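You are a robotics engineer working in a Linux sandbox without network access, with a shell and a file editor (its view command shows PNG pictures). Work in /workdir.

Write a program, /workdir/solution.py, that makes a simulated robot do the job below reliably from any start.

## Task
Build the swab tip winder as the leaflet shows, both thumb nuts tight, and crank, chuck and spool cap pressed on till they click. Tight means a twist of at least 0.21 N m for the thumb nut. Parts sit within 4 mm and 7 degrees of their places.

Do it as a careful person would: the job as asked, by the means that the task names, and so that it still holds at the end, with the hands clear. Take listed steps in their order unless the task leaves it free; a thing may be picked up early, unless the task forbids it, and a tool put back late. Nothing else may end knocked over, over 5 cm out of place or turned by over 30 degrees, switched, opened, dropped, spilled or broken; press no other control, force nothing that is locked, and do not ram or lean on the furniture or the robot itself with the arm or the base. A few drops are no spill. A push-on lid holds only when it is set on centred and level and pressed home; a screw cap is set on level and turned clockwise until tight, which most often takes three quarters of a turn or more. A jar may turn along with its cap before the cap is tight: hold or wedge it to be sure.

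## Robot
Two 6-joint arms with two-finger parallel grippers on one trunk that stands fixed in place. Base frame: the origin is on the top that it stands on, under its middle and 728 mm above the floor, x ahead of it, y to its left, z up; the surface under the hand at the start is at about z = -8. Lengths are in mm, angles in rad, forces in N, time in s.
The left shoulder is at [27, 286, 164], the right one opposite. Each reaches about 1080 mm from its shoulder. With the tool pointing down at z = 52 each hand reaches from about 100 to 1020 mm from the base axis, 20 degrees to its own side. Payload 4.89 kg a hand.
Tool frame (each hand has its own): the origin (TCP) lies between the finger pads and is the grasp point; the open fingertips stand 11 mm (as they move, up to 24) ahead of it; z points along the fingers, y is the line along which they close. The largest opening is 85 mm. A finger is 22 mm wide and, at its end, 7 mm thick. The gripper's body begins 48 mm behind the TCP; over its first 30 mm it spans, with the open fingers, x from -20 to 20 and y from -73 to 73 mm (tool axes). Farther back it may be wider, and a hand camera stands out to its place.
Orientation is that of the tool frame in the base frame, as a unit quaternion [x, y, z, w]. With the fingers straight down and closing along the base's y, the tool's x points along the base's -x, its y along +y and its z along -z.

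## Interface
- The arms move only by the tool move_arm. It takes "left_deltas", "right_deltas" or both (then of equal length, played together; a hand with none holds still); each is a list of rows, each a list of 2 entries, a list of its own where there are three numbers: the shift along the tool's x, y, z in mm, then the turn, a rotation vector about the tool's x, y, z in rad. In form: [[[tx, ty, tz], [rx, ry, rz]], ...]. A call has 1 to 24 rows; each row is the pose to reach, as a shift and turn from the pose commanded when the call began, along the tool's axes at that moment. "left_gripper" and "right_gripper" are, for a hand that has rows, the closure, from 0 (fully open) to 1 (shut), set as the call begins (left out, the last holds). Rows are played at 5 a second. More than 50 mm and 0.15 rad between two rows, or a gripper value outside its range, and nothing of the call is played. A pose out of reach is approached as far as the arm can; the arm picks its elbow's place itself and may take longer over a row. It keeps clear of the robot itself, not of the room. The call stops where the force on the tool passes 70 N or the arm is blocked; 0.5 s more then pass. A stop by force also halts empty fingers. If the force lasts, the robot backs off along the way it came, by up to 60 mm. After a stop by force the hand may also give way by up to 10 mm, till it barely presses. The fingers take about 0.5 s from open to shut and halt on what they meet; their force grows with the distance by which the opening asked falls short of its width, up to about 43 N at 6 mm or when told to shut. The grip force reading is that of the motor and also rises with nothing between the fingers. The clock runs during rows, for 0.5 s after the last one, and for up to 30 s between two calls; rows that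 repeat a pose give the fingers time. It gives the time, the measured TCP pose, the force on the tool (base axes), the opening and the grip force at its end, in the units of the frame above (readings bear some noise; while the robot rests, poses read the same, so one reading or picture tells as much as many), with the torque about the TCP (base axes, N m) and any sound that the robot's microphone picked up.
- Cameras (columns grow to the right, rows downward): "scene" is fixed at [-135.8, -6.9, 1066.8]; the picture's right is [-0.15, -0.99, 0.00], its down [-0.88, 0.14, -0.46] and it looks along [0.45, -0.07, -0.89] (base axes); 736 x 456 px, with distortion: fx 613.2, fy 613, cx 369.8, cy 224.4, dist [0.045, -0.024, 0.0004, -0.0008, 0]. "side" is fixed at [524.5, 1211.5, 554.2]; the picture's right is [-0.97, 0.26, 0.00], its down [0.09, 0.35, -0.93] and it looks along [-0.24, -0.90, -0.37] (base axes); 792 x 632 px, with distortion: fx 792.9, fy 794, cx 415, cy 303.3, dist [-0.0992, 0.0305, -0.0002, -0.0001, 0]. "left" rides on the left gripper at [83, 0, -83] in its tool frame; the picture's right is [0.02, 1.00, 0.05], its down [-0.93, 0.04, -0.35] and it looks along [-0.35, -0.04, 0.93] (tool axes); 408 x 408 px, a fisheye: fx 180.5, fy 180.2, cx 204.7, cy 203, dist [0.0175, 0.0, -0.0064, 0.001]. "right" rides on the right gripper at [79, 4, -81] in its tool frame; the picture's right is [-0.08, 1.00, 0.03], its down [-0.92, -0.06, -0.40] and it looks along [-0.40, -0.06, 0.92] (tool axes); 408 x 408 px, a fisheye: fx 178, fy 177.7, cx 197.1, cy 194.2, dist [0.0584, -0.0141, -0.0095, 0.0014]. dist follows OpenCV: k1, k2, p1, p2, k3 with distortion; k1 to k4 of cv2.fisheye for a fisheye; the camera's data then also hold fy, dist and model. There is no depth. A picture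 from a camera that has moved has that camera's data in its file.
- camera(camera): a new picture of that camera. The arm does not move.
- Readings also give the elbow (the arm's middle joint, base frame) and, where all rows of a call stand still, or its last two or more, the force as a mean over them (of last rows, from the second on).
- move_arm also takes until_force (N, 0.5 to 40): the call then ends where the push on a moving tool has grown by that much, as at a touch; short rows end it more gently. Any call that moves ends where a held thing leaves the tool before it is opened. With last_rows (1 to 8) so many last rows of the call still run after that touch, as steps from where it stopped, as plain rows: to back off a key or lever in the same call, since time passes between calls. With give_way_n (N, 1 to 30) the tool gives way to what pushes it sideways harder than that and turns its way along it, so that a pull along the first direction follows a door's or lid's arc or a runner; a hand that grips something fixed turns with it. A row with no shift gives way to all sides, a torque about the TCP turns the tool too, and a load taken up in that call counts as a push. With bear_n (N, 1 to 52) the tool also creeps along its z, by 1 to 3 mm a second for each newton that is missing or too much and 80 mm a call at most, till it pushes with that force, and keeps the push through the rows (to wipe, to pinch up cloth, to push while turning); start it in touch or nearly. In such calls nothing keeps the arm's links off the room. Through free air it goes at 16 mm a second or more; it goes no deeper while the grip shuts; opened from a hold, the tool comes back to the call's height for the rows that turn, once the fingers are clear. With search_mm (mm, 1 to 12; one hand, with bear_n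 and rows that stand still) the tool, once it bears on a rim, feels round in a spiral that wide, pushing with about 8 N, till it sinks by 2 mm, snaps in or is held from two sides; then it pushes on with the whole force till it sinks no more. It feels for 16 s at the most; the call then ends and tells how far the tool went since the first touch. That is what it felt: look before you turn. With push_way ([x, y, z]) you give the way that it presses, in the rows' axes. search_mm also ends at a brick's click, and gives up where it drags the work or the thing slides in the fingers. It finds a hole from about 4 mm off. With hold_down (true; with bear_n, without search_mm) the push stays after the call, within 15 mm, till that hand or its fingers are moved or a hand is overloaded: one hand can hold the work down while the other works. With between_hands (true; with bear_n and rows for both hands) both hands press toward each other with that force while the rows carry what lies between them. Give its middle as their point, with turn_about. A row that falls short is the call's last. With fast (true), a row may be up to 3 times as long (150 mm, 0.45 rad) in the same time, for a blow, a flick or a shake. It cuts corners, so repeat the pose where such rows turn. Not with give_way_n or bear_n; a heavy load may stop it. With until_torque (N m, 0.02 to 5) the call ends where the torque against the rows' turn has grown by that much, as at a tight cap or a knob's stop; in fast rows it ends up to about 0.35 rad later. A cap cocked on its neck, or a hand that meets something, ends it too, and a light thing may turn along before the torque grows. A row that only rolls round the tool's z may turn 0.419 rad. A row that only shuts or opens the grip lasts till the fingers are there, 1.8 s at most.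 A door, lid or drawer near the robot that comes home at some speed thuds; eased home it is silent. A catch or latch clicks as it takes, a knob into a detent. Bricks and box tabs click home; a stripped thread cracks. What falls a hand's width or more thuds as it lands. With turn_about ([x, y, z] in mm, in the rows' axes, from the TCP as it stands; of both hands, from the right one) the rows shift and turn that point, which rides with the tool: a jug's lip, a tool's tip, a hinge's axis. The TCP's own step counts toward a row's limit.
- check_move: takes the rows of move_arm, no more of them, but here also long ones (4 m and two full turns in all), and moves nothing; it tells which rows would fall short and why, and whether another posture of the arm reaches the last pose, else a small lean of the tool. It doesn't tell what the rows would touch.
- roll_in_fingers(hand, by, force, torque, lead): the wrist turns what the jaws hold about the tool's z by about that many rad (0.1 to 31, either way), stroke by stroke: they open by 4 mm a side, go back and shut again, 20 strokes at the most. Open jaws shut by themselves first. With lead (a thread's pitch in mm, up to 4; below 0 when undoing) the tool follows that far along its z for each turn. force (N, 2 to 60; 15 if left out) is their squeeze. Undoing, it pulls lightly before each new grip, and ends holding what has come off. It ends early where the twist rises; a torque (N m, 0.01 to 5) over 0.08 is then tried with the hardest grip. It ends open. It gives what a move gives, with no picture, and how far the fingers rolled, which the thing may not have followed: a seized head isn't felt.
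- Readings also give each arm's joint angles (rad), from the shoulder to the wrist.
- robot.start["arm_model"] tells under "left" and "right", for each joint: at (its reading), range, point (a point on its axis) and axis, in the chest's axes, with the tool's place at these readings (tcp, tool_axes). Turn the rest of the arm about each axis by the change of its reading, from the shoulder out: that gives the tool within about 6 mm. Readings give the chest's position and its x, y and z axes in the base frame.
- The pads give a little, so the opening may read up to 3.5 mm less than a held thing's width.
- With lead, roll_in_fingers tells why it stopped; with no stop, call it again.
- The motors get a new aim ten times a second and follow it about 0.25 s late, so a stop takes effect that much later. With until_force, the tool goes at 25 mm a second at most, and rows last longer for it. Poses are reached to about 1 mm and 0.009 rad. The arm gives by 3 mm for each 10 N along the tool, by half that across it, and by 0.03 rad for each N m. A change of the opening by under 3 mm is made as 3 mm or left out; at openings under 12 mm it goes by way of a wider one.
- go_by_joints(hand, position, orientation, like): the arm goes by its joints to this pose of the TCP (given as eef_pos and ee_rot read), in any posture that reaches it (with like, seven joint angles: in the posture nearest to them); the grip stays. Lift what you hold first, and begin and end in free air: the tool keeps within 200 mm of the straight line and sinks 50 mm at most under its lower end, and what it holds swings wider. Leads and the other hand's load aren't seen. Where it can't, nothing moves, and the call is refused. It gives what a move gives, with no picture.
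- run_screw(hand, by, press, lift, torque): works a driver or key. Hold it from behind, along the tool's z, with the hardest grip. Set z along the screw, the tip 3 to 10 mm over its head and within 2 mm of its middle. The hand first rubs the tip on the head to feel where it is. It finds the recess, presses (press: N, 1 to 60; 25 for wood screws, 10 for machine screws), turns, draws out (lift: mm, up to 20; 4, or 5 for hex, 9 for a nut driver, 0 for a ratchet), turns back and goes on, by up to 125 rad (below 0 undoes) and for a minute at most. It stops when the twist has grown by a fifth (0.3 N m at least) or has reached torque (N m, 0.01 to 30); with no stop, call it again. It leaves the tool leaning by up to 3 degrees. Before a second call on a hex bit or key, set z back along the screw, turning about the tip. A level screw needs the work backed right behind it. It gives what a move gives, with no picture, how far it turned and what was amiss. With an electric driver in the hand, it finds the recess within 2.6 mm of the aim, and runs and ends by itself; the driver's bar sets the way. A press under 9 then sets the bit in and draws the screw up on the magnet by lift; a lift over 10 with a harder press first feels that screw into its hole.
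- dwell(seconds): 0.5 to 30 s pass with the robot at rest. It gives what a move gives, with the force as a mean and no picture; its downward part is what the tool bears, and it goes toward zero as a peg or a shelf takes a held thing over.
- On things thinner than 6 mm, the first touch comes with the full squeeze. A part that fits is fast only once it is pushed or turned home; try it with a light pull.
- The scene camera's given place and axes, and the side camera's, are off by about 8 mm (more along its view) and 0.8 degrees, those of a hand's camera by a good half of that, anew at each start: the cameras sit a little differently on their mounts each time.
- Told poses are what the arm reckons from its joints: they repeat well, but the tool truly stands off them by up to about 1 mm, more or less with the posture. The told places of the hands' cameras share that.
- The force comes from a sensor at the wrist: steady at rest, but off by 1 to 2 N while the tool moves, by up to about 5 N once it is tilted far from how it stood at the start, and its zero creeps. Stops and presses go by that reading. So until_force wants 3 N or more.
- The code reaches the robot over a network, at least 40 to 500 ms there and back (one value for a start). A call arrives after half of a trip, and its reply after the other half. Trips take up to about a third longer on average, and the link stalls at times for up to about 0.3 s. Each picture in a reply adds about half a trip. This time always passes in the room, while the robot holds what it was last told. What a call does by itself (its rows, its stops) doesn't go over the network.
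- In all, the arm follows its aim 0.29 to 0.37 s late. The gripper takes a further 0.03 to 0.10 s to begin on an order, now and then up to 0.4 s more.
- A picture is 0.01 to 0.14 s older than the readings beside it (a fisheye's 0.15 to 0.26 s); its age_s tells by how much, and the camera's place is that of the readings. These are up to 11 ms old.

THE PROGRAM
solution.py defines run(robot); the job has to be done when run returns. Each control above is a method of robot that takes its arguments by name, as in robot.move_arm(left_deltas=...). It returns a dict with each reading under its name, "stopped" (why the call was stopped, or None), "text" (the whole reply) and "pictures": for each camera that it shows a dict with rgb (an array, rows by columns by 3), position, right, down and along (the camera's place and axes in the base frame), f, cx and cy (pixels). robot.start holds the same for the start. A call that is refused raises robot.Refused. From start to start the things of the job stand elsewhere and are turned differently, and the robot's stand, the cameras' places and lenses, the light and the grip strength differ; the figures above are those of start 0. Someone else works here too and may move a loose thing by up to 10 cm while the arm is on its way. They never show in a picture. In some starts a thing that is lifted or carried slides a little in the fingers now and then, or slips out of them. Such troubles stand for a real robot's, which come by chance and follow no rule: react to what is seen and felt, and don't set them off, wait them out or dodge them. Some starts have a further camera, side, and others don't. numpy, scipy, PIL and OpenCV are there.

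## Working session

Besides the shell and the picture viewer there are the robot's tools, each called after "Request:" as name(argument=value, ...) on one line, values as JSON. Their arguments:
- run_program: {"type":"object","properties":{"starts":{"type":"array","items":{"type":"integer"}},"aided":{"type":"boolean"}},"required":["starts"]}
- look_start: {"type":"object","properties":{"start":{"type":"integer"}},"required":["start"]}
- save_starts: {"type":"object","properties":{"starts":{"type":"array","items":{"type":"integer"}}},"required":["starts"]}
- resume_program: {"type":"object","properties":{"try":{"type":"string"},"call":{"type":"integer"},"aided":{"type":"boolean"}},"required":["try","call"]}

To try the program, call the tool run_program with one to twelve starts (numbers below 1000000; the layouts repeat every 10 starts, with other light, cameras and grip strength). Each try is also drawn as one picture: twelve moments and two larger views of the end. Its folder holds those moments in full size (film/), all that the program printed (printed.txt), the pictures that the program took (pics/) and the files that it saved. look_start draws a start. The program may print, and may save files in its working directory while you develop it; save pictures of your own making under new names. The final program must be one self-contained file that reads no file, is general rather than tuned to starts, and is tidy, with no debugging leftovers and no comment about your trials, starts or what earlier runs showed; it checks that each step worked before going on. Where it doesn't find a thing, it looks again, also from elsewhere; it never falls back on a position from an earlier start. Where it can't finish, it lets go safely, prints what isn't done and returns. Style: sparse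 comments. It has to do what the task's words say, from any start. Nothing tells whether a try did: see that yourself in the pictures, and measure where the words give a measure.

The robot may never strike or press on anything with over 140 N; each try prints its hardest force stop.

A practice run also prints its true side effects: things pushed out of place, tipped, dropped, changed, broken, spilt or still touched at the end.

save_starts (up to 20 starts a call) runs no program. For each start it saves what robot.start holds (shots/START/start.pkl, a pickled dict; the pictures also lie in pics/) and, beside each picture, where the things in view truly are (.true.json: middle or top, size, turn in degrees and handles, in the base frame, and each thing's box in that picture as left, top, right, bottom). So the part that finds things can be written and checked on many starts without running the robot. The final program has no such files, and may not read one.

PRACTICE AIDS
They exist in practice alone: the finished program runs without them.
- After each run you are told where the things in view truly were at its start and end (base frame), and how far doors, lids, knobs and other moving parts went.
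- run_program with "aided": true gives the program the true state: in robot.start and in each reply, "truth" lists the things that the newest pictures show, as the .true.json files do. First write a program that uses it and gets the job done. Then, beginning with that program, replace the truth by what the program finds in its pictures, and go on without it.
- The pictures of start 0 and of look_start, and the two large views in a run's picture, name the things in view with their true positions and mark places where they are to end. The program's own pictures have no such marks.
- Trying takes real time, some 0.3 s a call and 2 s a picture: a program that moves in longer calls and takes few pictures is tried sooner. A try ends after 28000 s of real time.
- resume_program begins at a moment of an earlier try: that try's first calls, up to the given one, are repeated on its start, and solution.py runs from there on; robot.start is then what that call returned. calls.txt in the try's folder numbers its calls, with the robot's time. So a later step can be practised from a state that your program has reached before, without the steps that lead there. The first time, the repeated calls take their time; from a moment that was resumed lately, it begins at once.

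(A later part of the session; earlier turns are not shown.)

```bash
cd /workdir/dev; cat src/a_geom.py src/b_shape.py src/c_kit.py
```

```text
"""Builds the swab tip winder with two arms and their hand cameras. Lengths are in mm, angles in rad."""
import itertools
from functools import lru_cache

import cv2
import numpy as np
from scipy import ndimage
from scipy.spatial.distance import cdist
from scipy.spatial.transform import Rotation

PI = np.pi
EX, EY, EZ = np.eye(3)
HANDS = ("left", "right")
OTHER = {"left": "right", "right": "left"}


class Failed(Exception):
    """A step did not work out."""


# ---------------------------------------------------------------- geometry

def unit(v):
    v = np.asarray(v, float)
    return v / np.maximum(np.linalg.norm(v, axis=-1, keepdims=True), 1e-9)


def norm(v):
    return np.linalg.norm(v, axis=-1)


def dot(a, b):
    return np.sum(a * b, -1)


def wrap(angle):
    return (angle + PI) % (2 * PI) - PI


def pose(shift=(0, 0, 0), turn=(0, 0, 0)):
    T = np.eye(4)
    T[:3, :3] = cv2.Rodrigues(np.asarray(turn, float))[0]
    T[:3, 3] = shift
    return T


def frame(origin, x, z):
    z = unit(z)
    y = unit(np.cross(z, x))
    T = np.zeros(y.shape[:-1] + (4, 4)) + np.eye(4)
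    T[..., :3, :] = np.stack(np.broadcast_arrays(np.cross(y, z), y, z, origin), -1)
    return T


def inv(T):
    return np.linalg.inv(T)


def apply(T, points):
    if T.ndim == 3:
        return points @ T[:, :3, :3].transpose(0, 2, 1) + T[:, None, :3, 3]
    return np.asarray(points, float) @ T[:3, :3].T + T[:3, 3]


def rotvec(T):
    return Rotation.from_matrix(T[:3, :3]).as_rotvec()


def raised(T, dz):
    return pose((0, 0, dz)) @ T


def turned(T, turn, about):
    return pose(about, turn) @ pose(-np.asarray(about)) @ T


def heading(v):
    return np.arctan2(v[..., 1], v[..., 0])


def level(yaw):
    return np.stack([np.cos(yaw), np.sin(yaw), np.zeros_like(yaw)], -1)


def angle(a, b):
    return np.arccos(np.clip(unit(a) @ unit(b), -1, 1))


def downward(point, yaw, lean=0.0):
    """Tool pose with the camera behind the point as seen along yaw; lean swings the fingers forward."""
    return frame(point, -level(yaw), -EZ) @ pose(turn=(0, -lean, 0))


def between(A, B, step=45.0, turn=0.13):
    D = inv(A) @ B
    w = rotvec(D)
    n = int(max(1, np.ceil(norm(D[:3, 3]) / step), np.ceil(norm(w) / turn)))
    return [A @ pose(D[:3, 3] * k / n, w * k / n) for k in range(1, n + 1)]


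# ---------------------------------------------------------------- arm kinematics

MIRROR = {"left": np.array([1.0, -1, 1]), "right": np.ones(3)}
ARM_ROOT = np.array([60.0, -420, 164])
JOINT_LOW = np.array([-2.9, -1.6, 0.12, -1.1, 0.3, -2.98])
JOINT_HIGH = np.array([2.9, 1.9, 2.82, 4.7, 2.85, 2.98])


def chain(q):
    """Joint centres and axes of the right arm for rows of joint angles."""
    q = np.atleast_2d(q)
    q0, q1, q2, q3, q4, q5 = q.T[:, :, None]
    ahead = np.cos(q0) * EX + np.sin(q0) * EY
    side = np.cos(q0) * EY - np.sin(q0) * EX
    elbow = ARM_ROOT + 425 * (np.sin(q1) * ahead + np.cos(q1) * EZ)
    wrist = elbow + 392 * (np.sin(q1 + q2) * ahead + np.cos(q1 + q2) * EZ)
    pitch = q1 + q2 - q3
    out = np.cos(pitch) * ahead - np.sin(pitch) * EZ
    z = np.cos(q4) * side - np.sin(q4) * (np.cos(pitch) * EZ + np.sin(pitch) * ahead)
    x = -np.cos(q5) * out - np.sin(q5) * np.cross(z, out)
    return side, elbow, wrist, out, x, z, wrist + 134 * side + 100 * out + 242 * z


def tool_pose(hand, q):
    x, z, tcp = (v.reshape(np.shape(q)[:-1] + (3,)) * MIRROR[hand] for v in chain(q)[4:])
    return frame(tcp, x, z)


def joints_for(hand, T):
    """Elbow-up joint angles for one tool pose or a stack of them; NaN where out of reach."""
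    x, z, tcp = (np.asarray(T)[..., :3, k] * MIRROR[hand] for k in (0, 2, 3))
    r = tcp - 242 * z - ARM_ROOT
    with np.errstate(invalid="ignore"):
        q0 = heading(r) - np.arcsin(134 / norm(r[..., :2]))
        ahead, side = level(q0), level(q0 + PI / 2)
        pitch = np.arctan2(-dot(z, ahead), -z[..., 2])
        out = np.cos(pitch)[..., None] * ahead - np.sin(pitch)[..., None] * EZ
        far, high = dot(r - 100 * out, ahead), (r - 100 * out)[..., 2]
        q2 = np.arccos((far ** 2 + high ** 2 - 425 ** 2 - 392 ** 2) / (2 * 425 * 392))
        q1 = np.arctan2(far, high) - np.arctan2(392 * np.sin(q2), 425 + 392 * np.cos(q2))
        q = np.stack([q0, q1, q2, q1 + q2 - pitch, np.arccos(dot(z, side)),
                      np.arctan2(-dot(x, np.cross(z, out)), -dot(x, out))], -1)
    return np.where(np.all((q > JOINT_LOW) & (q < JOINT_HIGH), -1, keepdims=True), q, np.nan)


def tip_reach(width):
    """How far the fingertips stand ahead of the TCP at an opening."""
    return np.sqrt(57.5 ** 2 - (width / 2 - 5.7) ** 2) - 33.0


# ---------------------------------------------------------------- shapes

def ring(r, z, count):
    a = (np.arange(count) + 0.5) * 2 * PI / count
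    radial = np.column_stack([np.cos(a), np.sin(a), 0 * a])
    return r * radial + z * EZ, radial


class Lathe:
    """Solid of revolution; the profile lists (radius, height, colour up to the next point) from the bottom."""

    def __init__(self, profile, at=(0, 0)):
        self.at = np.array([*at, 0.0])
        self.r, self.z = np.array([p[:2] for p in profile], float).T
        self.colours = [p[2] for p in profile[:-1]]
        self.normals = unit(np.column_stack([np.diff(self.z), -np.diff(self.r)]))

    def contains(self, P, skin):
        P = P - self.at
        radius = np.interp(P[..., 2], self.z + 1e-6 * np.arange(len(self.z)), self.r, 0, 0)
        return np.hypot(P[..., 0], P[..., 1]) < radius - skin

    def creases(self):
        for k in range(1, len(self.r) - 1):
            points, radial = ring(self.r[k], self.z[k], int(14 + 2 * self.r[k]))
            faces = [n[0] * radial + n[1] * EZ for n in self.normals[k - 1:k + 1]]
            yield np.stack([points + self.at, np.cross(EZ, radial), *faces], 1)

    def outline(self, eye):
        eye = eye - self.at
        for k in np.flatnonzero(np.diff(self.z) > 2.5):
            (r0, r1), (z0, z1) = self.r[k:k + 2], self.z[k:k + 2]
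            graze = (r0 + (r1 - r0) * (eye[2] - z0) / (z1 - z0)) / (np.hypot(eye[0], eye[1]) + 1e-6)
            for sign in (-1, 1) if abs(graze) < 0.95 else ():
                radial = level(heading(eye) + sign * np.arccos(graze))
                along = (r1 - r0) * radial + (z1 - z0) * EZ
                points = self.at + r0 * radial + z0 * EZ + spread(int((z1 - z0) / 2))[:, None] * along
                yield np.stack([points, 0 * points + unit(along), 0 * points + radial], 1)

    def surface(self, pitch):
        for k, (n, colour) in enumerate(zip(self.normals, self.colours)):
            length = np.hypot(self.r[k + 1] - self.r[k], self.z[k + 1] - self.z[k])
            steps = spread(int(np.ceil(length / pitch)))
            for t in steps:
                r, z = (v[k] + t * (v[k + 1] - v[k]) for v in (self.r, self.z))
                points, radial = ring(r, z, int(np.ceil(2 * PI * r / pitch)) + 2)
                yield points + self.at, n[0] * radial + n[1] * EZ, 2 * PI * r * length / len(steps) / len(points), colour


class Box:
    """Cuboid with round holes (x, y, radius) in its top and bottom."""

    def __init__(self, low, high, colour, holes=()):
        self.mid, self.half = np.add(high, low) / 2, np.subtract(high, low) / 2
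        self.colour, self.holes = colour, holes

    def contains(self, P, skin):
        return np.all(np.abs(P - self.mid) < self.half - skin, axis=-1)

    def creases(self):
        for k, s, t in itertools.product(range(3), (-1, 1), (-1, 1)):
            along, a, b = np.roll(np.eye(3), -k, axis=0)
            steps = 2 * spread(int(2 + min(self.half[k] / 1.5, 30)))[:, None] - 1
            points = self.mid + self.half * (s * a + t * b + steps * along)
            yield np.stack(np.broadcast_arrays(points, along, s * a, t * b), 1)
        for (x, y, r), s in itertools.product(self.holes, (-1, 1)):
            points, radial = ring(r, self.mid[2] + s * self.half[2], int(14 + r))
            yield np.stack(np.broadcast_arrays(points + (x, y, 0), np.cross(EZ, radial), s * EZ, s * EZ), 1)

    def outline(self, eye):
        return ()

    def surface(self, pitch):
        for k, s in itertools.product(range(3), (-1, 1)):
            n, a, b = np.roll(np.eye(3), -k, axis=0)
            u, v = np.meshgrid(*(2 * spread(int(np.ceil(2 * self.half @ d / pitch))) - 1 for d in (a, b)))
            points = self.mid + self.half * (s * n + u.reshape(-1, 1) * a + v.reshape(-1, 1) * b)
            yield points, 0 * points + s * n, 4 * (self.half @ a) * (self.half @ b) / len(points), self.colour


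def spread(count):
    return (np.arange(count) + 0.5) / count


class Shape:
    def __init__(self, *solids, pitch=4.0):
        self.solids = solids
        self.creases = np.concatenate([c for s in solids for c in s.creases()])
        patches = [p for s in solids for p in s.surface(pitch)]
        self.points = np.concatenate([p[0] for p in patches])
        self.normals = np.concatenate([p[1] for p in patches])
        self.areas = np.concatenate([[p[2]] * len(p[0]) for p in patches])
        self.colours = np.concatenate([[p[3]] * len(p[0]) for p in patches])
        self.hull = np.concatenate([self.points, self.creases[:, 0]])
        self.middle = (self.hull.min(0) + self.hull.max(0)) / 2

    def hidden(self, points, eye):
        rays = points[:, None] + unit(eye - points)[:, None] * np.geomspace(0.8, 70, 28)[:, None]
        return np.any([s.contains(rays, 0.25).any(1) for s in self.solids], axis=0)

    def edges(self, eye):
        """Points and tangents of the edges seen from the eye, and how much each can be trusted."""
        facing = np.einsum("nkj,nj->nk", self.creases[:, 2:], unit(eye - self.creases[:, 0]))
        flat = np.einsum("nj,nj->n", self.creases[:, 2], self.creases[:, 3])
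        border = (facing.min(1) < 0) & (facing.max(1) > 0)
        inner = (facing.min(1) > 0.3) * np.select([flat > 0.99, flat < 0.3], [1.0, 0.3])
        lines = [o for s in self.solids for o in s.outline(eye)]
        edges = np.concatenate([self.creases[:, :3]] + lines)
        trust = np.concatenate([border + inner, np.ones(len(edges) - len(border))])
        edges, trust = edges[trust > 0], trust[trust > 0]
        seen = ~self.hidden(edges[:, 0], eye)
        return edges[seen, 0], edges[seen, 1], trust[seen]



# ---------------------------------------------------------------- the kit
# Drawing sizes; the kit's scale is measured. The plate's frame lies in the middle of its top face.

def stack(*layers, bore=0.0, blind=False, at=(0, 0), foot=0.0):
    """Cylinders (radius, top height, colour) on top of each other."""
    profile = [(0, foot, "hole" if bore else layers[0][2])] + [(bore, foot, layers[0][2])] * bool(bore)
    for (r, top, colour), (r_next, _, colour_next) in zip(layers, layers[1:] + ((0, 0, None),)):
        profile += [(r, foot, colour), (r, top, colour_next if r_next > r else colour)]
        foot = top
    return Lathe(profile + [(bore, foot, "hole")] * bool(bore and not blind) + [(0, foot)], at)


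def wheel(r, colour):
    return stack((4.9, 11, "steel"), (11, 13, "brass"), (r, 27, "black"), (r - 2, 29, colour), (4.9, 49.3, "steel"), (3, 61, "steel"))


def tilts(*degrees):
    return [np.array([np.sin(a), 0, np.cos(a)]) for a in np.radians(degrees)]


class Kind:
    """A sort of part: bands (half width, low, high, x) are where to grip it, rests which way is up when it lies about."""

    def __init__(self, name, solids, bands, rests, is_round=True, ends_alike=False):
        self.name, self.shape = name, Shape(*solids, pitch=2.5)
        self.bands, self.rests, self.is_round, self.ends_alike = bands, rests, is_round, ends_alike


PLATE = Shape(Box((-120, -65, -22), (120, 65, 0), "green",
                  [(-45, -25, 5.3), (40, -25, 5.3), (25, 36, 5.3), (85, 34, 18.6)]), pitch=2)
POSTS = Shape(stack((4, 46, "steel"), at=(-95, -25)), stack((4, 46, "steel"), at=(85, -25)), stack((5, 21, "steel"), at=(5, -25)),
              stack((4.8, 44, "steel"), (3, 54, "steel"), at=(-50, 36)), pitch=2)
BOARD_LOW, BOARD_HIGH = np.array([-385.0, -95, -34]), np.array([395.0, 185, -22])
HOLDERS = Shape(*(Box((x - 16, y - 16, -22), (x + 16, y + 16, -8), "wood") for x, y in ((-270, -45), (-190, -40), (335, 45))),
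                *(Box((-364, y - 5, -22), (-316, y + 5, -10), "wood") for y in (-25, 115)),
                *(stack((r, -8, "steel"), at=(x, y), foot=-22) for x, y, r in ((-270, 85, 4), (-270, 25, 4), (-195, 45, 4), (240, 45, 2))),
                pitch=2)

RED = Kind("large red wheel", [wheel(28, "red")], [(28, 13, 27, 0), (4.9, 30, 49.3, 0)], tilts(0, 29.5, 126))
BLUE = Kind("small blue wheel", [wheel(13, "blue")], [(13, 13, 27, 0), (4.9, 30, 49.3, 0)], tilts(0, 90, 106.5))
IDLER = Kind("yellow idler wheel", [stack((21.5, 14, "yellow"), (19.5, 16, "yellow"), bore=5.5)], [(21.5, 0, 14, 0)], tilts(0, 90), ends_alike=True)
SLEEVE = Kind("spacer sleeve", [stack((8.8, 22, "black"), bore=4.4)], [(8.8, 0, 22, 0)], tilts(0, 90), ends_alike=True)
BRIDGE = Kind("bridge bar", [Box((-104, -14, 0), (104, 14, 6), "steel", [(-90, 0, 4.6), (-40, 0, 5.7), (45, 0, 5.7), (90, 0, 4.6)])],
              [(14, 0, 6, 0)], [EZ, EY], is_round=False, ends_alike=True)
NUT = Kind("thumb nut", [stack((8, 4, "brass"), (14.7, 14, "brass"), bore=4.2)], [(14.6, 4, 14, 0)], tilts(0, 31, 90, 180))
CUP = Kind("wetting cup", [Lathe([(0, 0, "pink"), (18, 0, "pink"), (18, 36, "pink"), (14.7, 36, "hole"), (0, 36)])],
           [(18, 0, 36, 0)], tilts(0, 90, 180))
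POST = Kind("guide post", [stack((4.9, 11, "steel"), (9, 14, "steel"), (4.9, 51, "steel"), (9, 72.5, "white"))],
            [(9, 51, 72.5, 0), (4.9, 17, 50, 0)], tilts(0, 90, 180))
SPOOL = Kind("cotton spool", [stack((23.6, 3, "purple"), (21.5, 39, "white"), (23.6, 42, "purple"), bore=5.5)],
             [(23.6, 0, 42, 0)], tilts(0, 90), ends_alike=True)
CHUCK = Kind("brass chuck", [Lathe([(0, 0, "hole"), (3.1, 0, "brass"), (9, 0, "brass"), (9, 20, "brass"), (3, 28, "brass"), (0, 28)])],
             [(9, 0, 20, 0)], tilts(0, 90))
CRANK = Kind("hand crank", [stack((11.8, 22, "black"), bore=3.1, blind=True), Box((10, -5, 16.3), (42, 5, 20.5), "steel"),
                            stack((6.2, 38.6, "red"), at=(36.2, 0), foot=20.5)],
             [(11.8, 0, 22, 0), (6.2, 20.5, 38.6, 36.2)], tilts(0, -28, 158) + [unit((-0.15, side, 0)) for side in (-1, 1)], is_round=False)
CAP = Kind("orange spool cap", [stack((11, 15, "orange"), bore=3.1, blind=True)], [(11, 0, 15, 0)], tilts(0, 90, 180))

# The leaflet's steps: part, seat of its foot on the plate, height of its foot where it meets its pin or hole, fit.
STEPS = [(BLUE, (40, -25, -11), 0, "slide"), (IDLER, (5, -25, 0), 21, "slide"), (RED, (-45, -25, -11), 0, "slide"),
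         (SLEEVE, (-95, -25, 0), 46, "slide"), (SLEEVE, (85, -25, 0), 46, "slide"),
         (BRIDGE, (-5, -25, 22), 50, "slide"),
         (NUT, (-95, -25, 28), 46, "screw"), (NUT, (85, -25, 28), 46, "screw"),
         (CUP, (85, 34, -8), 0, "slide"), (POST, (25, 36, -11), 0, "slide"), (SPOOL, (-50, 36, 0), 54, "slide"),
         (CHUCK, (40, -25, 38.3), 50, "click"), (CRANK, (-45, -25, 38.3), 50, "click"), (CAP, (-50, 36, 44), 54, "click")]
```

```bash
cd /workdir/dev; cat src/d_view.py src/e_rig.py
```

```text
# ---------------------------------------------------------------- pictures

def hand_blocks(width):
    """Corners of the convex blocks that make up the gripper, in the tool frame."""
    tip, y = tip_reach(width), width / 2
    outlines = [(11.0, [(y, tip), (y + 7.5, tip), (y + 14, tip - 38), (y, tip - 38)]),
                (14.0, [(y + 1, tip - 37), (y + 16, tip - 37), (y + 32, tip - 49), (y + 30, tip - 57), (y + 3, tip - 51)]),
                (20.0, [(y + 1, tip - 43), (y + 30, tip - 54), (min(74, y + 54), -74), (66, -95), (8, -85)])]
    blocks = [[(sx * x, sy * a, b) for a, b in outline for sx in (-1, 1)] for x, outline in outlines for sy in (-1, 1)]
    palm = list(itertools.product((-20, 20), (-38, 38), [-60])) + list(itertools.product((-38, 38), (-42, 42), [-72, -140]))
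    return [np.array(b, float) for b in blocks + [palm]]


def wire(corners, count):
    a, b = np.triu_indices(len(corners), 1)
    return np.linspace(corners[a], corners[b], count).reshape(-1, 3)


class Mount:
    """Where a hand camera is told to sit on the tool, and the measured correction to that."""

    def __init__(self, told):
        self.told, self.count, self.fix = told, 1, np.eye(4)

    def note(self, told):
        self.count += 1
        change = inv(self.told) @ told
        self.told = self.told @ pose(change[:3, 3] / self.count, rotvec(change) / self.count)


def camera_frame(picture):
    return frame(picture["position"], picture["right"], picture["along"])


class View:
    """One picture of a hand's fisheye camera."""

    def __init__(self, picture, hand, mount, width):
        self.hand, self.mount, self.rgb = hand, mount, np.ascontiguousarray(picture["rgb"], np.uint8)
        self.told = camera_frame(picture)
        self.tool = self.told @ inv(mount.told)
        self.focal = np.array([picture["f"], picture.get("fy", picture["f"])])
        self.centre = np.array([picture["cx"], picture["cy"]])
        self.dist = picture["dist"]
        self.image = cv2.GaussianBlur(self.rgb.astype(np.float32), (0, 0), 0.7)
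        rows, columns = self.rgb.shape[:2]
        self.free = np.zeros((rows, columns), np.float32)
        cv2.circle(self.free, tuple(int(c) for c in self.centre), min(rows, columns) // 2 - 5, 1, -1)
        self.free[[0, 1, 2, -3, -2, -1]] = self.free[:, [0, 1, 2, -3, -2, -1]] = 0
        for block in hand_blocks(width):
            self.cover(apply(self.tool, wire(block, 5)))

    @property
    def frame(self):
        return self.told @ self.mount.fix

    @property
    def eye(self):
        return self.frame[:3, 3]

    def project(self, points, nudge=np.eye(4)):
        P = apply(inv(self.frame @ nudge), points)
        r = np.hypot(P[..., 0], P[..., 1]) + 1e-9
        off = np.minimum(np.arctan2(r, P[..., 2]), 1.45)
        bent = off * np.polyval([*self.dist[3::-1], 1], off * off)
        return P[..., :2] * (bent / r)[..., None] * self.focal + self.centre

    def cover(self, points):
        """Marks the picture as hidden behind a convex body."""
        outline = cv2.convexHull(self.project(points).round().astype(np.int32))
        cv2.fillConvexPoly(self.free, outline, 0)
        cv2.polylines(self.free, [outline], True, 0, 5)


def sample(image, pixels, how=cv2.INTER_LINEAR):
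    flat = np.ascontiguousarray(pixels.reshape(-1, pixels.shape[-2], 2), np.float32)
    return cv2.remap(image, flat, None, how).reshape(pixels.shape[:-1] + image.shape[2:])


def match_edges(view, points, tangents, reach):
    """Looks across each projected edge point for the colour step; gives pixels, normals, offsets and weights."""
    pixels = view.project(points)
    along = unit(view.project(points + 0.3 * tangents) - pixels)
    across = np.column_stack([-along[:, 1], along[:, 0]])
    steps = np.arange(-reach - 1, reach + 1.01, 0.25)
    profile = sample(view.image, pixels[:, None] + steps[:, None] * across[:, None], cv2.INTER_CUBIC)
    slope, steps = norm(profile[:, 6:] - profile[:, :-6]), steps[4:-4]
    before, at, after = slope[:, :-2], slope[:, 1:-1], slope[:, 2:]
    score = (at > before) * (at >= after) * at * np.exp(-0.5 * (steps / reach) ** 2)
    best = np.arange(len(points)), score.argmax(1)
    bend = np.maximum(2 * at[best] - before[best] - after[best], 1e-3)
    offset = steps[best[1]] + 0.125 * np.clip((after[best] - before[best]) / bend, -1, 1)
    free = sample(view.free, pixels) > 0.99
    return pixels, across, offset, np.clip((score[best] - 4) / 22, 0, 1) * free, free


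def scaled(T, scale):
    return T @ np.diag([scale, scale, scale, 1])


def fit_edges(views, shape, T, scale, slack, reaches=(5, 3.5, 2.5, 2, 1.5), mount=None, axes=np.eye(3)):
    """Refines a pose by its edges; slack gives the leeway of shift, turn (both along axes) and relative size.

    With a mount, the camera's place on the tool is refined too. Returns pose, scale and the share of edges found.
    """
    slack = np.array([*slack] + ([5, 5, 5, 0.015, 0.015, 0.015] if mount else []))
    used = np.flatnonzero(slack)
    total, share = np.zeros(len(used)), 0.0

    def stepped(x):
        step = np.zeros(13)
        step[used] = x * slack[used]
        middle, size = apply(T, scale * shape.middle), scale * (1 + step[6])
        moved = pose(axes @ step[:3]) @ turned(T, axes @ step[3:6], middle) @ pose((scale - size) * shape.middle)
        return moved, size, pose(step[7:10], step[10:])

    for reach in reaches:
        rows, wanted = [], 1e-9
        trials = [stepped(1e-3 * e) for e in np.eye(len(used))]
        for view in views:
            points, tangents, trust = shape.edges(apply(inv(scaled(T, scale)), view.eye))
            pixels, across, offset, weight, free = match_edges(view, apply(T, scale * points), tangents @ T[:3, :3].T, reach)
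            slopes = [1e3 * np.sum((view.project(apply(M, s * points), nudge) - pixels) * across, 1) for M, s, nudge in trials]
            rows.append(np.column_stack([offset, weight * trust, *slopes]))
            wanted += trust @ free
        rows = np.concatenate(rows)
        offset, weight, J = rows[:, 0], rows[:, 1], rows[:, 2:]
        x = np.zeros(len(used))
        for width in np.geomspace(reach, max(reach / 3.5, 0.6), 6):
            w = weight / (1 + ((offset - J @ x) / width) ** 2) ** 2
            x = np.linalg.solve(J.T @ (J * w[:, None]) + np.eye(len(x)), J.T @ (w * offset) - total)
        total += x
        T, scale, nudge = stepped(x)
        if mount:
            mount.fix = mount.fix @ nudge
        share = weight @ np.exp(-0.5 * ((offset - J @ x) / 0.7) ** 2) / wanted
    return T, scale, share


# ---------------------------------------------------------------- keeping clear

def beads(a, b, radius, count):
    centres = np.moveaxis(np.linspace(a, b, count), 0, -2)
    return np.concatenate([centres, np.full(centres.shape[:-1] + (1,), radius)], -1)


def arm_balls(hand, Q, width=85.0):
    """Balls (x, y, z, radius) round the upper arm, forearm, wrist and hand, with the robot's own margins."""
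    side, elbow, wrist, out, x, z, tcp = chain(Q)
    y, tip = np.cross(z, x), tcp + (tip_reach(width) - 6) * z
    knuckle, finger = (min(57, 40 + width / 4)) * y, (width / 2 + 5) * y
    groups = [[beads(ARM_ROOT + 70 * side, ARM_ROOT + 146 * side, 79, 3),
               beads(ARM_ROOT + 138 * side, elbow + 138 * side, 56, 10),
               beads(elbow + 27 * side, elbow + 147 * side, 85, 3)],
              [beads(elbow + 7 * side, wrist + 7 * side, 48, 9)],
              [beads(wrist - 11 * side, wrist + 127 * side, 53, 4),
               beads(wrist + 134 * side, wrist + 134 * side + 111 * out, 47, 4)],
              [beads(tcp - 262 * z, tcp - 110 * z, 46, 6),
               beads(tcp - 100 * z + 60 * x, tcp - 94 * z + 87 * x, 18, 2),
               beads(tcp - 100 * z - 27 * x, tcp - 81 * z - 25 * x, 33, 2),
               beads(tcp - 52 * z - knuckle, tcp - 52 * z + knuckle, 25, 5),
               beads(tip - finger, tip + finger, 10, 2)]]
    return [np.concatenate(g, 1) * np.append(MIRROR[hand], 1) for g in groups]


TRUNK = np.concatenate([beads((60, y, 23), (60, y, 23), 102, 1) for y in (-420, 420)]
                       + [beads((60, y, 64), (60, y, 195), 74, 5) for y in (-420, 420)]
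                       + [beads((0, 0, 0), (0, 0, 35), 54, 2), beads((48, 0, 85), (-110, 0, 85), 20, 8),
                          beads((-20, 0, 100), (-160, 0, 750), 29, 26), beads((-110, -40, 860), (-110, 40, 860), 90, 2)])


def ball_gap(moving, fixed):
    gaps = cdist(moving[..., :3].reshape(-1, 3), fixed[:, :3]) - fixed[:, 3]
    return (gaps.min(1).reshape(moving.shape[:2]) - moving[..., 3]).min(1)


@lru_cache(maxsize=None)
def hand_points(width):
    """Points all over the fingers, the camera and the box opposite to it, in the tool frame."""
    blocks = hand_blocks(width)
    boxes = [np.array(list(itertools.product(*sides)), float)
             for sides in (((64, 104), (-22, 22), (-112, -74)), ((-58, -30), (-24, 24), (-120, -76)))]
    points = np.concatenate([wire(b, 9 if k < 2 else 4) for k, b in enumerate(blocks + boxes)])
    return np.unique(points.round(), axis=0)


class Relief:
    """Height map of whatever stands on the table."""
    LOW, CELL, SIZE = np.array([-250.0, -800]), 2.0, (520, 800)

    def __init__(self, heights):
        self.heights, self.grown = heights, {}

    @classmethod
    def cells(cls, points):
        index = np.clip(((points[..., :2] - cls.LOW) / cls.CELL).round().astype(int), 0, np.subtract(cls.SIZE, 1))
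        return index[..., 0], index[..., 1]

    @classmethod
    def grid(cls, z=0.0):
        x, y = np.indices(cls.SIZE) * cls.CELL + cls.LOW[:, None, None]
        return np.stack([x, y, z + 0 * x], -1)

    def plus(self, clouds):
        heights = np.full(self.SIZE, -99, np.float32)
        for points in clouds:
            np.maximum.at(heights, self.cells(points), points[:, 2].astype(np.float32))
        return Relief(np.maximum(self.heights, cv2.morphologyEx(heights, cv2.MORPH_CLOSE, np.ones((3, 3)))))

    def at(self, points, margin=0):
        if margin not in self.grown:
            size = 2 * int(margin / self.CELL) + 1
            self.grown[margin] = cv2.dilate(self.heights, cv2.getStructuringElement(cv2.MORPH_ELLIPSE, (size, size)))
        return self.grown[margin][self.cells(np.asarray(points))]

    def gap(self, points, margin=0):
        return (points[..., 2] - self.at(points, margin)).min(-1)


# ---------------------------------------------------------------- the robot

class Rig:
    """Readings, pictures and collision-free moves."""

    def __init__(self, robot):
        self.robot, self.now = robot, dict(robot.start)
        self.mounts = {h: Mount(inv(self.tool(h)) @ camera_frame(robot.start["pictures"][h])) for h in HANDS}
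        self.bench = None
        self.random = np.random.default_rng(0)

    def tool(self, hand):
        return pose(self.now[hand + "_eef_pos"], Rotation.from_quat(self.now[hand + "_ee_rot"]).as_rotvec())

    def joints(self, hand):
        return np.delete(self.now[hand + "_joint angles"], 2)

    def width(self, hand):
        return float(np.clip(self.now[hand + "_grip_width"], 0, 85))

    def force(self, hand):
        return np.array(self.now[hand + "_force"])

    def call(self, name, **arguments):
        try:
            reply = getattr(self.robot, name)(**arguments)
        except self.robot.Refused as refusal:
            raise Failed(f"{name} was refused: {refusal}") from refusal
        self.now.update(reply)
        return reply

    def look(self, hand):
        picture = self.call("camera", camera=hand)["pictures"][hand]
        self.mounts[hand].note(inv(self.tool(hand)) @ camera_frame(picture))
        view = View(picture, hand, self.mounts[hand], self.width(hand))
        balls = [TRUNK, self.balls(OTHER[hand]), arm_balls(hand, self.joints(hand))[0][0]]
        for *centre, radius in np.concatenate(balls):
            sight = centre - view.eye
            if angle(sight, view.frame[:3, 2]) < 1.15 + np.arctan2(radius, norm(sight)):
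                size = np.tan(np.arcsin(min(0.9, 0.88 * radius / norm(sight)))) * norm(sight)
                view.cover(apply(frame(centre, (0.3, 0.5, 0.8), sight), ring(size, 0, 16)[0]))
        return view

    def balls(self, hand, q=None):
        return np.concatenate(arm_balls(hand, self.joints(hand) if q is None else q), 1)[0]

    @staticmethod
    def rows(start, poses):
        return [[D[:3, 3].tolist(), rotvec(D).tolist()] for D in inv(start) @ np.array(poses)]

    def play(self, hand, poses, width=None, **options):
        start = self.tool(hand)
        if width is not None:
            options[hand + "_gripper"] = float(np.clip(1 - width / 85, 0, 1))
        for k in range(0, len(poses), 22):
            reply = self.call("move_arm", **{hand + "_deltas": self.rows(start, poses[k:k + 22])}, **options)
            start = poses[k:k + 22][-1]
            if reply["stopped"] or "out of reach" in reply["text"]:
                break
        return reply

    def line(self, hand, goal, step=45.0, hold=1, **options):
        return self.play(hand, between(self.tool(hand), goal, step) + [goal] * hold, **options)

    def settle(self, hand, goal, within=0.2):
        for _ in range(4):
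            off = inv(self.tool(hand)) @ goal
            if norm(off[:3, 3]) < within and norm(rotvec(off)) < 0.02 * within:
                break
            self.line(hand, goal)

    def grip(self, hand, width):
        return self.play(hand, [self.tool(hand)] * 2, width=width)

    def room_gap(self, balls):
        """Distance from the walls, the shelves and the leaflet's corner behind the board."""
        if self.bench is None:
            return np.full(balls.shape[:-1], np.inf)
        x, y, z = np.moveaxis(apply(inv(self.bench), balls[..., :3]), -1, 0)
        leaflet = np.maximum(0.9 * (205 - y) + 0.42 * z, np.maximum(130 - x, z - 250))
        clutter = np.maximum(225 - y, z - 110)
        shelves = np.maximum(200 - y, 640 - z)
        return np.minimum.reduce([628 - x, 440 - y, leaflet, clutter, shelves, 700 - balls[..., 1], balls[..., 0] + 330]) \
            - 0.85 * balls[..., 3]

    def arm_gap(self, hand, Q, other=None, width=85.0):
        """Least clearance of the arm from the robot and the room, for rows of joint angles."""
        upper, fore, wrist, tool = arm_balls(hand, Q, width)
        whole = np.concatenate([upper, fore, wrist, tool], 1)
        own, outer = np.concatenate([upper, fore[:, :-1]], 1)[:, :, None], tool[:, None, 1:]
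        gaps = [self.room_gap(whole).min(1), ball_gap(whole[:, 6:], TRUNK),
                (norm(own[..., :3] - outer[..., :3]) - own[..., 3] - outer[..., 3]).min((1, 2)),
                (wrist[..., 2] - 130).min(1)]
        if other is not None:
            gaps.append(ball_gap(whole, other))
        return np.min(gaps, 0)

    def route(self, hand, start, goal, cargo, relief, tries):
        """Joint angles along a clear way between two sets of them, or None; detours grow as two random trees."""
        other, width = self.balls(OTHER[hand]), self.width(hand)
        needed = min(10.0, self.arm_gap(hand, [start, goal], other, width).min() - 1)

        def steps(a, b):
            return np.linspace(a, b, 2 + int(np.abs(b - a).max() / 0.04))

        def clear(a, b):
            Q = steps(a, b)
            poses = tool_pose(hand, Q)
            return (poses[:, 2, 2].max() < -0.2 and self.arm_gap(hand, Q, other, width).min() >= needed
                    and relief.gap(apply(poses, cargo), 16).min() > 10)

        if clear(start, goal):
            return [start, goal]
        trees = [[start]], [[goal]]
        for k in range(tries):
            via = (start + goal) / 2 + self.random.normal(size=6) * (0.2 + 0.9 * k / tries) * [1, 0.7, 1, 0.3, 0.3, 0.8]
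            via[3] += (via - (start + goal) / 2)[1:3].sum()
            way = min(trees[k % 2], key=lambda w: norm(w[-1] - via))
            via = np.clip(way[-1] + (via - way[-1]) * min(1, 0.6 / norm(via - way[-1])), JOINT_LOW + 0.05, JOINT_HIGH - 0.05)
            if clear(way[-1], via):
                trees[k % 2].append(way + [via])
                rest = min(trees[1 - k % 2], key=lambda w: norm(w[-1] - via))
                if clear(via, rest[-1]):
                    way, short = (way + [via] + rest[::-1])[::1 - 2 * (k % 2)], [start]
                    while len(way) > 1:
                        way = way[next(n for n in range(len(way) - 1, 0, -1) if n == 1 or clear(way[0], way[n])):]
                        short.append(way[0])
                    return short
        return None

    def travel(self, hand, goal, relief, load=(), width=None):
        """Goes up, across and down to the goal, with the hand and its load clear of everything."""
        start, other = self.tool(hand), self.balls(OTHER[hand])
        widths = {round(self.width(hand)), round(self.width(hand) if width is None else width)}
        cargo = sparse(np.concatenate([hand_points(w) for w in widths] + [np.reshape(load, (-1, 3))]), 9)
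        for floor, tries in ((30, 0), (55, 0), (75, 0), (100, 0), (130, 0), (170, 0), (80, 150), (0, 600)):
            ends = [raised(T, max(0, 14 - relief.gap(apply(T, cargo), 16), floor - apply(T, cargo)[:, 2].min())) for T in (start, goal)]
            up, down = between(start, ends[0]), between(ends[1], goal)
            Q = joints_for(hand, ends + up + down + [start])
            if np.isnan(Q[:-1]).any():
                continue
            gaps = self.arm_gap(hand, np.vstack([Q[:-1], self.joints(hand)]), other, self.width(hand))
            way = gaps.min() > min(5, gaps[-2:].min() - 2) and self.route(hand, Q[0], Q[1], cargo, relief, tries)
            if not way:
                continue
            rows = up + ends[:1] if ends[0][2, 3] > start[2, 3] + 1 else []
            for a, b in zip(way, way[1:]):
                rows += thin(tool_pose(hand, np.linspace(a, b, 2 + int(np.abs(b - a).max() / 0.01)))) + [tool_pose(hand, b)]
            rows += ends[1:] + down + [goal] if ends[1][2, 3] > goal[2, 3] + 1 else []
            reply = self.play(hand, rows, width=width)
            if reply["stopped"] or norm(self.tool(hand)[:3, 3] - goal[:3, 3]) > 7:
                raise Failed(f"the {hand} hand did not get through")
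            return
        raise Failed(f"no clear way for the {hand} hand")


def sparse(points, cell):
    """One point of each cell, the foremost along z."""
    points = points[np.argsort(-points[:, 2])]
    return points[np.unique((points / cell).round(), axis=0, return_index=True)[1]]


def thin(poses):
    """Keeps as few poses of a dense path as the rows of a move allow."""
    kept = [poses[0]]
    for T, following in zip(poses[1:], poses[2:]):
        if norm((following - kept[-1])[:3, 3]) > 46 or np.sum((following * kept[-1])[:3, :3]) < 1 + 2 * np.cos(0.135):
            kept.append(T)
    return kept[1:] + [poses[-1]]
```

```bash
cd /workdir/dev; cat src/f_bench.py src/h_plan.py
```

```text
# ---------------------------------------------------------------- the bench

PARKS = [np.array([q0, q1, q2, q1 + q2, PI / 2, 0.0]) for q0, q1, q2 in
         ((0.1, -0.2, 1.5), (-0.15, -0.45, 1.7), (0.1, -0.3, 0.95), (-0.5, -0.4, 1.7), (0.7, -0.2, 0.55), (1.3, -0.08, 0.35),
          (-0.6, -0.2, 0.45), (1.9, -0.05, 0.3), (-1.2, -0.25, 0.4), (2.4, -0.05, 0.35))]


class Part:
    def __init__(self, kind, pose):
        self.kind, self.pose, self.seated = kind, pose, False


class Bench:
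    """What is known of the plate, the board and the parts."""

    def __init__(self, rig):
        self.rig, self.scale = rig, 1.0
        self.plates, self.parks, self.parts = {}, {}, []
        self.ground = Relief(np.full(Relief.SIZE, 85, np.float32))

    def spot_plate(self, view):
        """Finds the green plate in one picture; gives pose, scale and the share of its edges found."""
        grid = Relief.grid(22.0)
        pixels = view.project(grid)
        r, g, b = np.moveaxis(np.log(sample(view.image, pixels) + 8), -1, 0)
        seen = sample(view.free, pixels) > 0.5
        green = g - 0.9 * r - 0.1 * b
        outlines = []
        for lead in (0.08, 0.13, 0.2, 0.3, 0.42):
            mask = ndimage.binary_opening(seen & (green > np.median(green[seen]) + lead), iterations=3)
            outlines += cv2.findContours(mask.astype(np.uint8), cv2.RETR_EXTERNAL, cv2.CHAIN_APPROX_NONE)[0]
        best = None, 1.0, 0.0
        for outline in outlines:
            centre, size, turn = cv2.minAreaRect(grid[outline[:, 0, 1], outline[:, 0, 0], :2].astype(np.float32))
            if 180 < max(size) < 290 and 90 < min(size) < 175:
                for flip in (0, PI):
                    T = pose((*centre, 22), (0, 0, np.radians(turn) + (size[1] > size[0]) * PI / 2 + flip))
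                    found = fit_edges([view], PLATE, T, max(size) / 243, (9, 9, 0, 0, 0, 0.1, 0.06))
                    best = max(best, found, key=lambda f: f[2])
        return best

    def find_plate(self):
        rig = self.rig
        for hand in HANDS:
            rig.line(hand, raised(rig.tool(hand), max(0, 340 - rig.tool(hand)[2, 3])), hold=0)
            rig.line(hand, downward(MIRROR[hand] * (340, -270, 340), 0))
        for hand, x, y in (("left", 320, 60), ("right", 320, -60), ("left", 380, 130), ("right", 380, -130), ("left", 250, 0)):
            home = rig.tool(hand)
            rig.line(hand, downward((x, y, 220), 0), hold=2)
            T, self.scale, share = self.spot_plate(rig.look(hand))
            if share > 0.5:
                rig.bench = T
                self.parks = {h: [q for q in PARKS if rig.arm_gap(h, q)[0] > 3] for h in HANDS}
                return
            rig.line(hand, home)
        raise Failed("the winder's base was not found")

    def elbow_room(self, hand, poses, width=85.0):
        """The arm's clearance at each pose with the other arm at its best parking place; below 0 where out of reach."""
        Q = joints_for(hand, poses)
        room = np.full(len(Q), -1.0)
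        todo = np.flatnonzero(~np.isnan(Q[:, 0]))
        alone = room.copy()
        if len(todo):
            limits = 200 * np.minimum(Q[todo] - JOINT_LOW, JOINT_HIGH - Q[todo]).min(1)
            alone[todo] = np.minimum(self.rig.arm_gap(hand, Q[todo], None, width), limits)
        for k, park in enumerate(self.parks[OTHER[hand]]):
            cap = 60 if k == 0 else 40 - 2 * k
            todo = todo[room[todo] < np.minimum(alone[todo], cap)]
            if len(todo):
                gaps = ball_gap(np.concatenate(arm_balls(hand, Q[todo], width), 1), self.rig.balls(OTHER[hand], park))
                room[todo] = np.maximum(room[todo], np.minimum(np.minimum(gaps, alone[todo]), cap))
        return room

    def make_way(self, hand, poses):
        """Parks the other arm so that this one can take all the poses and rise from them."""
        rig, other = self.rig, OTHER[hand]
        Q = joints_for(hand, np.concatenate([raised(np.array(poses), dz) for dz in (0, 40, 80)]))
        Q, now = np.vstack([Q[~np.isnan(Q[:, 0])], rig.joints(hand)]), rig.joints(other)
        balls = np.concatenate(arm_balls(hand, Q), 1)
        for park in sorted(self.parks[other], key=lambda q: 4 * np.abs(q - now).max() - min(50, ball_gap(balls, rig.balls(other, q)).min())):
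            try:
                if np.abs(park - now).max() > 0.05:
                    rig.travel(other, tool_pose(other, park), self.relief())
                return
            except Failed:
                now = rig.joints(other)

    def aim(self, hand, target, distance, yaw, elevation, lean):
        """Tool pose that has the camera look along yaw at the target."""
        eye = target + distance * (np.sin(elevation) * EZ - np.cos(elevation) * level(yaw))
        return downward(eye, yaw, lean) @ pose(-self.rig.mounts[hand].told[:3, 3])

    def calibrate(self, hand):
        """Measures the plate and the hand camera's true place together, from all round the plate."""
        rig, views = self.rig, []
        middle = rig.bench[:3, 3]
        outward = heading(middle - ARM_ROOT * MIRROR[hand])
        for turn, distance, elevation, lean in ((-2.3, 200, 1.45, 0), (-1.5, 215, 1.75, -0.3), (-0.9, 165, 1.05, 0.55),
                                                (0, 150, 1.3, 0.55), (0, 190, 1.5, 0), (0.9, 165, 1.05, 0.55),
                                                (1.5, 190, 1.45, 0), (2.3, 200, 1.2, 0.25)):
            T = self.aim(hand, middle, distance, outward - turn * MIRROR[hand][1], elevation, lean)
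            T = raised(T, max(0, 15 - self.ground.gap(apply(T, hand_points(85)))))
            if self.elbow_room(hand, [T])[0] > 8:
                self.make_way(hand, [T])
                rig.travel(hand, T, self.ground)
                views.append(rig.look(hand))
        T, scale, _ = fit_edges(views, PLATE, rig.bench, self.scale, (9, 9, 12, 0, 0, 0.1, 0.06), (12, 9, 6), rig.mounts[hand])
        T, scale, share = fit_edges(views, PLATE, T, scale, (9, 9, 12, 0.01, 0.01, 0.1, 0.06), (4, 3, 2, 1.5, 1.5), rig.mounts[hand])
        if share < 0.5:
            raise Failed(f"the {hand} camera could not be calibrated on the base")
        self.plates[hand], self.scale, rig.bench = T, scale, T
        return views, share


    def lay_ground(self):
        M = scaled(self.rig.bench, self.scale)
        grid = Relief.grid(M[2, 3])
        local = apply(inv(M), grid)[..., :2]
        self.table, self.board = M[2, 3] + self.scale * BOARD_LOW[2], M[2, 3] + self.scale * BOARD_HIGH[2]
        heights = np.where(np.all((local > BOARD_LOW[:2]) & (local < BOARD_HIGH[:2]), -1), self.board, self.table)
        feet = (np.abs(grid[..., 0] - ARM_ROOT[0]) < 95) & (np.abs(np.abs(grid[..., 1]) + ARM_ROOT[1]) < 95)
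        heights[feet] = np.maximum(heights[feet], 0)
        self.floor = Relief(heights.astype(np.float32)).plus([apply(M, PLATE.hull)])
        self.ground = self.floor.plus([apply(M, POSTS.hull), apply(M, HOLDERS.hull)])

    def cloud(self, part):
        return apply(scaled(part.pose, self.scale), part.kind.shape.hull)

    def relief(self, without=None):
        return self.ground.plus([self.cloud(p) for p in self.parts if p is not without])

    def viewpoints(self, hand, target, count, first=None):
        """Tool poses for close looks at the target, from directions as far apart as the arm allows."""
        relief, poses = self.relief(), []
        for (distance, elevation, lean), yaw in itertools.product(
                ((135, 0.85, 0.6), (150, 1.15, 0.3), (170, 1.3, 0), (190, 1.75, -0.4)), np.arange(20) * PI / 10):
            T = self.aim(hand, target, distance, yaw, elevation, lean)
            poses.append(raised(T, max(0, 15 - relief.gap(apply(T, hand_points(85)), 16))))
        poses = np.array(poses)
        room = self.elbow_room(hand, poses)
        poses, room = poses[room > 8], room[room > 8]
        sights = apply(poses, self.rig.mounts[hand].told[None, :3, 3])[:, 0] - target
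        taken = [EZ if first is None else unit(apply(first, self.rig.mounts[hand].told[:3, 3]) - target)]
        chosen = []
        for _ in range(min(count, len(poses))):
            k = np.argmax(np.minimum(cdist(unit(sights), taken).min(1), 1.0) - norm(sights) / 250 + room / 300)
            chosen.append(poses[k])
            taken.append(unit(sights[k]))
        return sorted(chosen, key=lambda T: np.abs(joints_for(hand, T) - self.rig.joints(hand)).max())


# ---------------------------------------------------------------- planning grips

FAR = 1e3
SLANTS = np.radians([0, 10, 20, 28, 35, 41, 48, 55, 62, 75, 90, 105, 118, 125, 132, 145, 160])
STAGES = [(x, 125) for x in (-30, 40, -100, 110, -170)]


class Grip:
    """A way to hold a part: the tool's pose and the gripped stretch of axis in the part's frame."""

    def __init__(self, tool, width, line, slant, cost):
        self.tool, self.width, self.line, self.slant, self.cost = tool, width, line, slant, cost


def fouls(points, width):
    """Whether points of the held part, in the tool frame, are in the way of the fingers or the palm."""
    x, y, z = np.abs(points[:, 0]), np.abs(points[:, 1]) - width / 2, points[:, 2] - tip_reach(width)
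    return np.any((x < 13) & (y > 1) & (y < 14 - z / 6) & (z < 1.5) | (x < 40) & (z < -41) & ((y > 1) | (z < -60)))


@lru_cache(maxsize=None)
def grips(kind, scale):
    found = []
    spins = {0} if kind.is_round else {*(np.arange(4) * PI / 4), *(heading(up) % PI for up in kind.rests)}
    spins |= {a + PI for a in spins if not kind.is_round}
    for rank, band in enumerate(kind.bands):
        half, low, high, x = scale * np.array(band)
        line = np.linspace((x, 0, low), (x, 0, high), 41)
        reach = tip_reach(2 * half)
        for spin, slant in itertools.product(spins, np.concatenate([SLANTS, [PI], -SLANTS[1:]])):
            corner = (half - 1.5 - 11 * abs(np.cos(slant))) / max(abs(np.sin(slant)), 0.01)
            for depth in {min(corner, 8), 6 * abs(np.sin(slant))}:
                here = []
                for tip in np.arange(low - 20, high + 20, 2.0):
                    tool = downward((x, 0, tip), spin, slant) @ pose((0, 0, depth - reach))
                    across, _, along = apply(inv(tool), line).T
                    held = line[(np.abs(across) < 11) & (along < reach) & (along > reach - 37)]
                    cover = len(held) / len(line) * (high - low) / min(high - low, 20)
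                    if cover > 0.4 and not fouls(apply(inv(tool), scale * kind.shape.hull), 2 * half):
                        here.append(Grip(tool, 2 * half, held[[0, -1]], abs(slant), 0.3 * rank + abs(1 - cover)
                                         + 0.01 * abs(tip - (low + high) / 2)))
                found += here[::1 + (abs(slant) > 0.01) * len(here) // 8]
    return found


def symmetries(kind, scale, flips=True):
    spins = [pose(turn=(0, 0, a)) for a in (np.arange(24) * PI / 12 if kind.is_round else [0])]
    flip = turned(np.eye(4), (PI, 0, 0), (0, 0, scale * kind.shape.middle[2]))
    return np.array(spins + [S @ flip for S in spins if kind.ends_alike and flips])


class Station:
    """A pose of a part, and for each hand and grip the best tool pose there and its cost."""

    def __init__(self, bench, kind, T, relief, steepest=PI, flips=True):
        self.pose, every = T, grips(kind, bench.scale)
        self.costs, self.tools = np.full((2, len(every)), FAR), np.zeros((2, len(every), 4, 4))
        stances = T @ symmetries(kind, bench.scale, flips)
        owners, tools, costs = [], [], []
        for g, grip in enumerate(every):
            poses = stances @ grip.tool
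            poses = poses[(poses[:, 2, 2] < -0.45) & (np.abs(poses[:, 2, 1]) < 0.45)]
            if grip.slant > steepest or not len(poses):
                continue
            tips, body = hand_outline(round(grip.width))
            tips, body = apply(poses, tips), apply(poses, body)
            near, wide, bulk = relief.gap(tips, 2), relief.gap(tips, 6), relief.gap(body, 6)
            cost = 0.1 * np.clip(3 - near, 0, 3) + 0.1 * np.clip(1 - wide, 0, 3) + 0.03 * np.clip(14 - bulk, 0, 14) \
                + 0.5 * (1 + poses[:, 2, 2]) + np.abs(poses[:, 2, 1])
            clear = (near > 1.0) & (bulk > 4)
            owners += [g] * clear.sum()
            tools += list(poses[clear])
            costs += list(cost[clear])
        for h, hand in enumerate(HANDS if tools else ()):
            room = np.minimum(*(bench.elbow_room(hand, raised(np.array(tools), dz), 50.0) for dz in (0, 80)))
            total = np.where(room > 4, costs + 0.9 * (1 - room / 60) ** 2 + 1e-4 * norm(np.array(tools)[:, :3, 3] - ARM_ROOT * MIRROR[hand]), FAR)
            for g, tool, cost in zip(owners, tools, total):
                if cost < self.costs[h, g]:
                    self.costs[h, g], self.tools[h, g] = cost, tool


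@lru_cache(maxsize=None)
def hand_outline(width):
    points = np.concatenate([hand_points(width), hand_points(min(85, width + 10))])
    low = points[:, 2] > -8
    return sparse(points[low], 2), sparse(points[~low], 9)


def resting(kind, scale, up, yaw, point):
    """Pose of a part that lies with this direction up and its middle over the point of a level surface."""
    T = pose(turn=(0, 0, yaw)) @ inv(frame((0, 0, 0), np.cross(EY, up) + 1e-6 * EX, up))
    middle, foot = apply(T, scale * kind.shape.middle), apply(T, scale * kind.shape.hull)[:, 2].min()
    return pose(np.asarray(point) - (middle[0], middle[1], foot)) @ T


class Move:
    """One pick and place: to the seat if final, else to a spot where the part can be gripped better."""

    def __init__(self, hand, grip, pick, place, final):
        self.hand, self.grip, self.pick, self.place, self.final = hand, grip, pick, place, final


def plan(bench, part, seat, steepest):
    """The first move of the cheapest chain of moves that brings the part to its seat."""
    kind, scale, relief = part.kind, bench.scale, bench.relief(part)
    every = grips(kind, scale)
    own = np.array([g.cost for g in every])
    stations = [Station(bench, kind, part.pose, relief), Station(bench, kind, seat, relief, steepest, False)]
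    stations[1].costs += [2.0 * g.slant for g in every]
    if (stations[0].costs + stations[1].costs + own).min() > 1.9:
        spots = apply(scaled(bench.rig.bench, scale), [(x, y, BOARD_HIGH[2]) for x, y in STAGES])
        spot = max(spots, key=lambda p: sum(relief.gap(p[None], m) > -3 for m in (24, 36, 50)))
        for up in kind.rests:
            for yaw in np.arange(1 if kind.is_round and abs(up[2]) > 0.99 else 8) * PI / 4 + heading(bench.rig.bench[:3, 0]):
                T = resting(kind, scale, up, yaw, spot)
                if up[2] > min(part.pose[2, 2], 0.9) - 0.45 and relief.gap(apply(T, scale * kind.shape.hull), 6) > -3:
                    stations.append(Station(bench, kind, T, relief))
    costs = np.array([s.costs + own / 2 for s in stations]).reshape(len(stations), -1)
    hops = 1.2 + (costs[:, None] + costs[None]).min(-1)
    remaining = np.where(np.arange(len(stations)) == 1, 0, FAR)
    for _ in range(3):
        remaining = np.minimum(remaining, (hops + remaining).min(1))
    to = 1 + np.argmin((hops[0] + remaining)[1:])
    if hops[0, to] + remaining[to] >= FAR:
        raise Failed(f"no way to take hold of the {kind.name}")
    h, g = divmod(np.argmin(costs[0] + costs[to]), len(every))
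    return Move(HANDS[h], every[g], stations[0].tools[h, g], stations[to].tools[h, g], to == 1)
```

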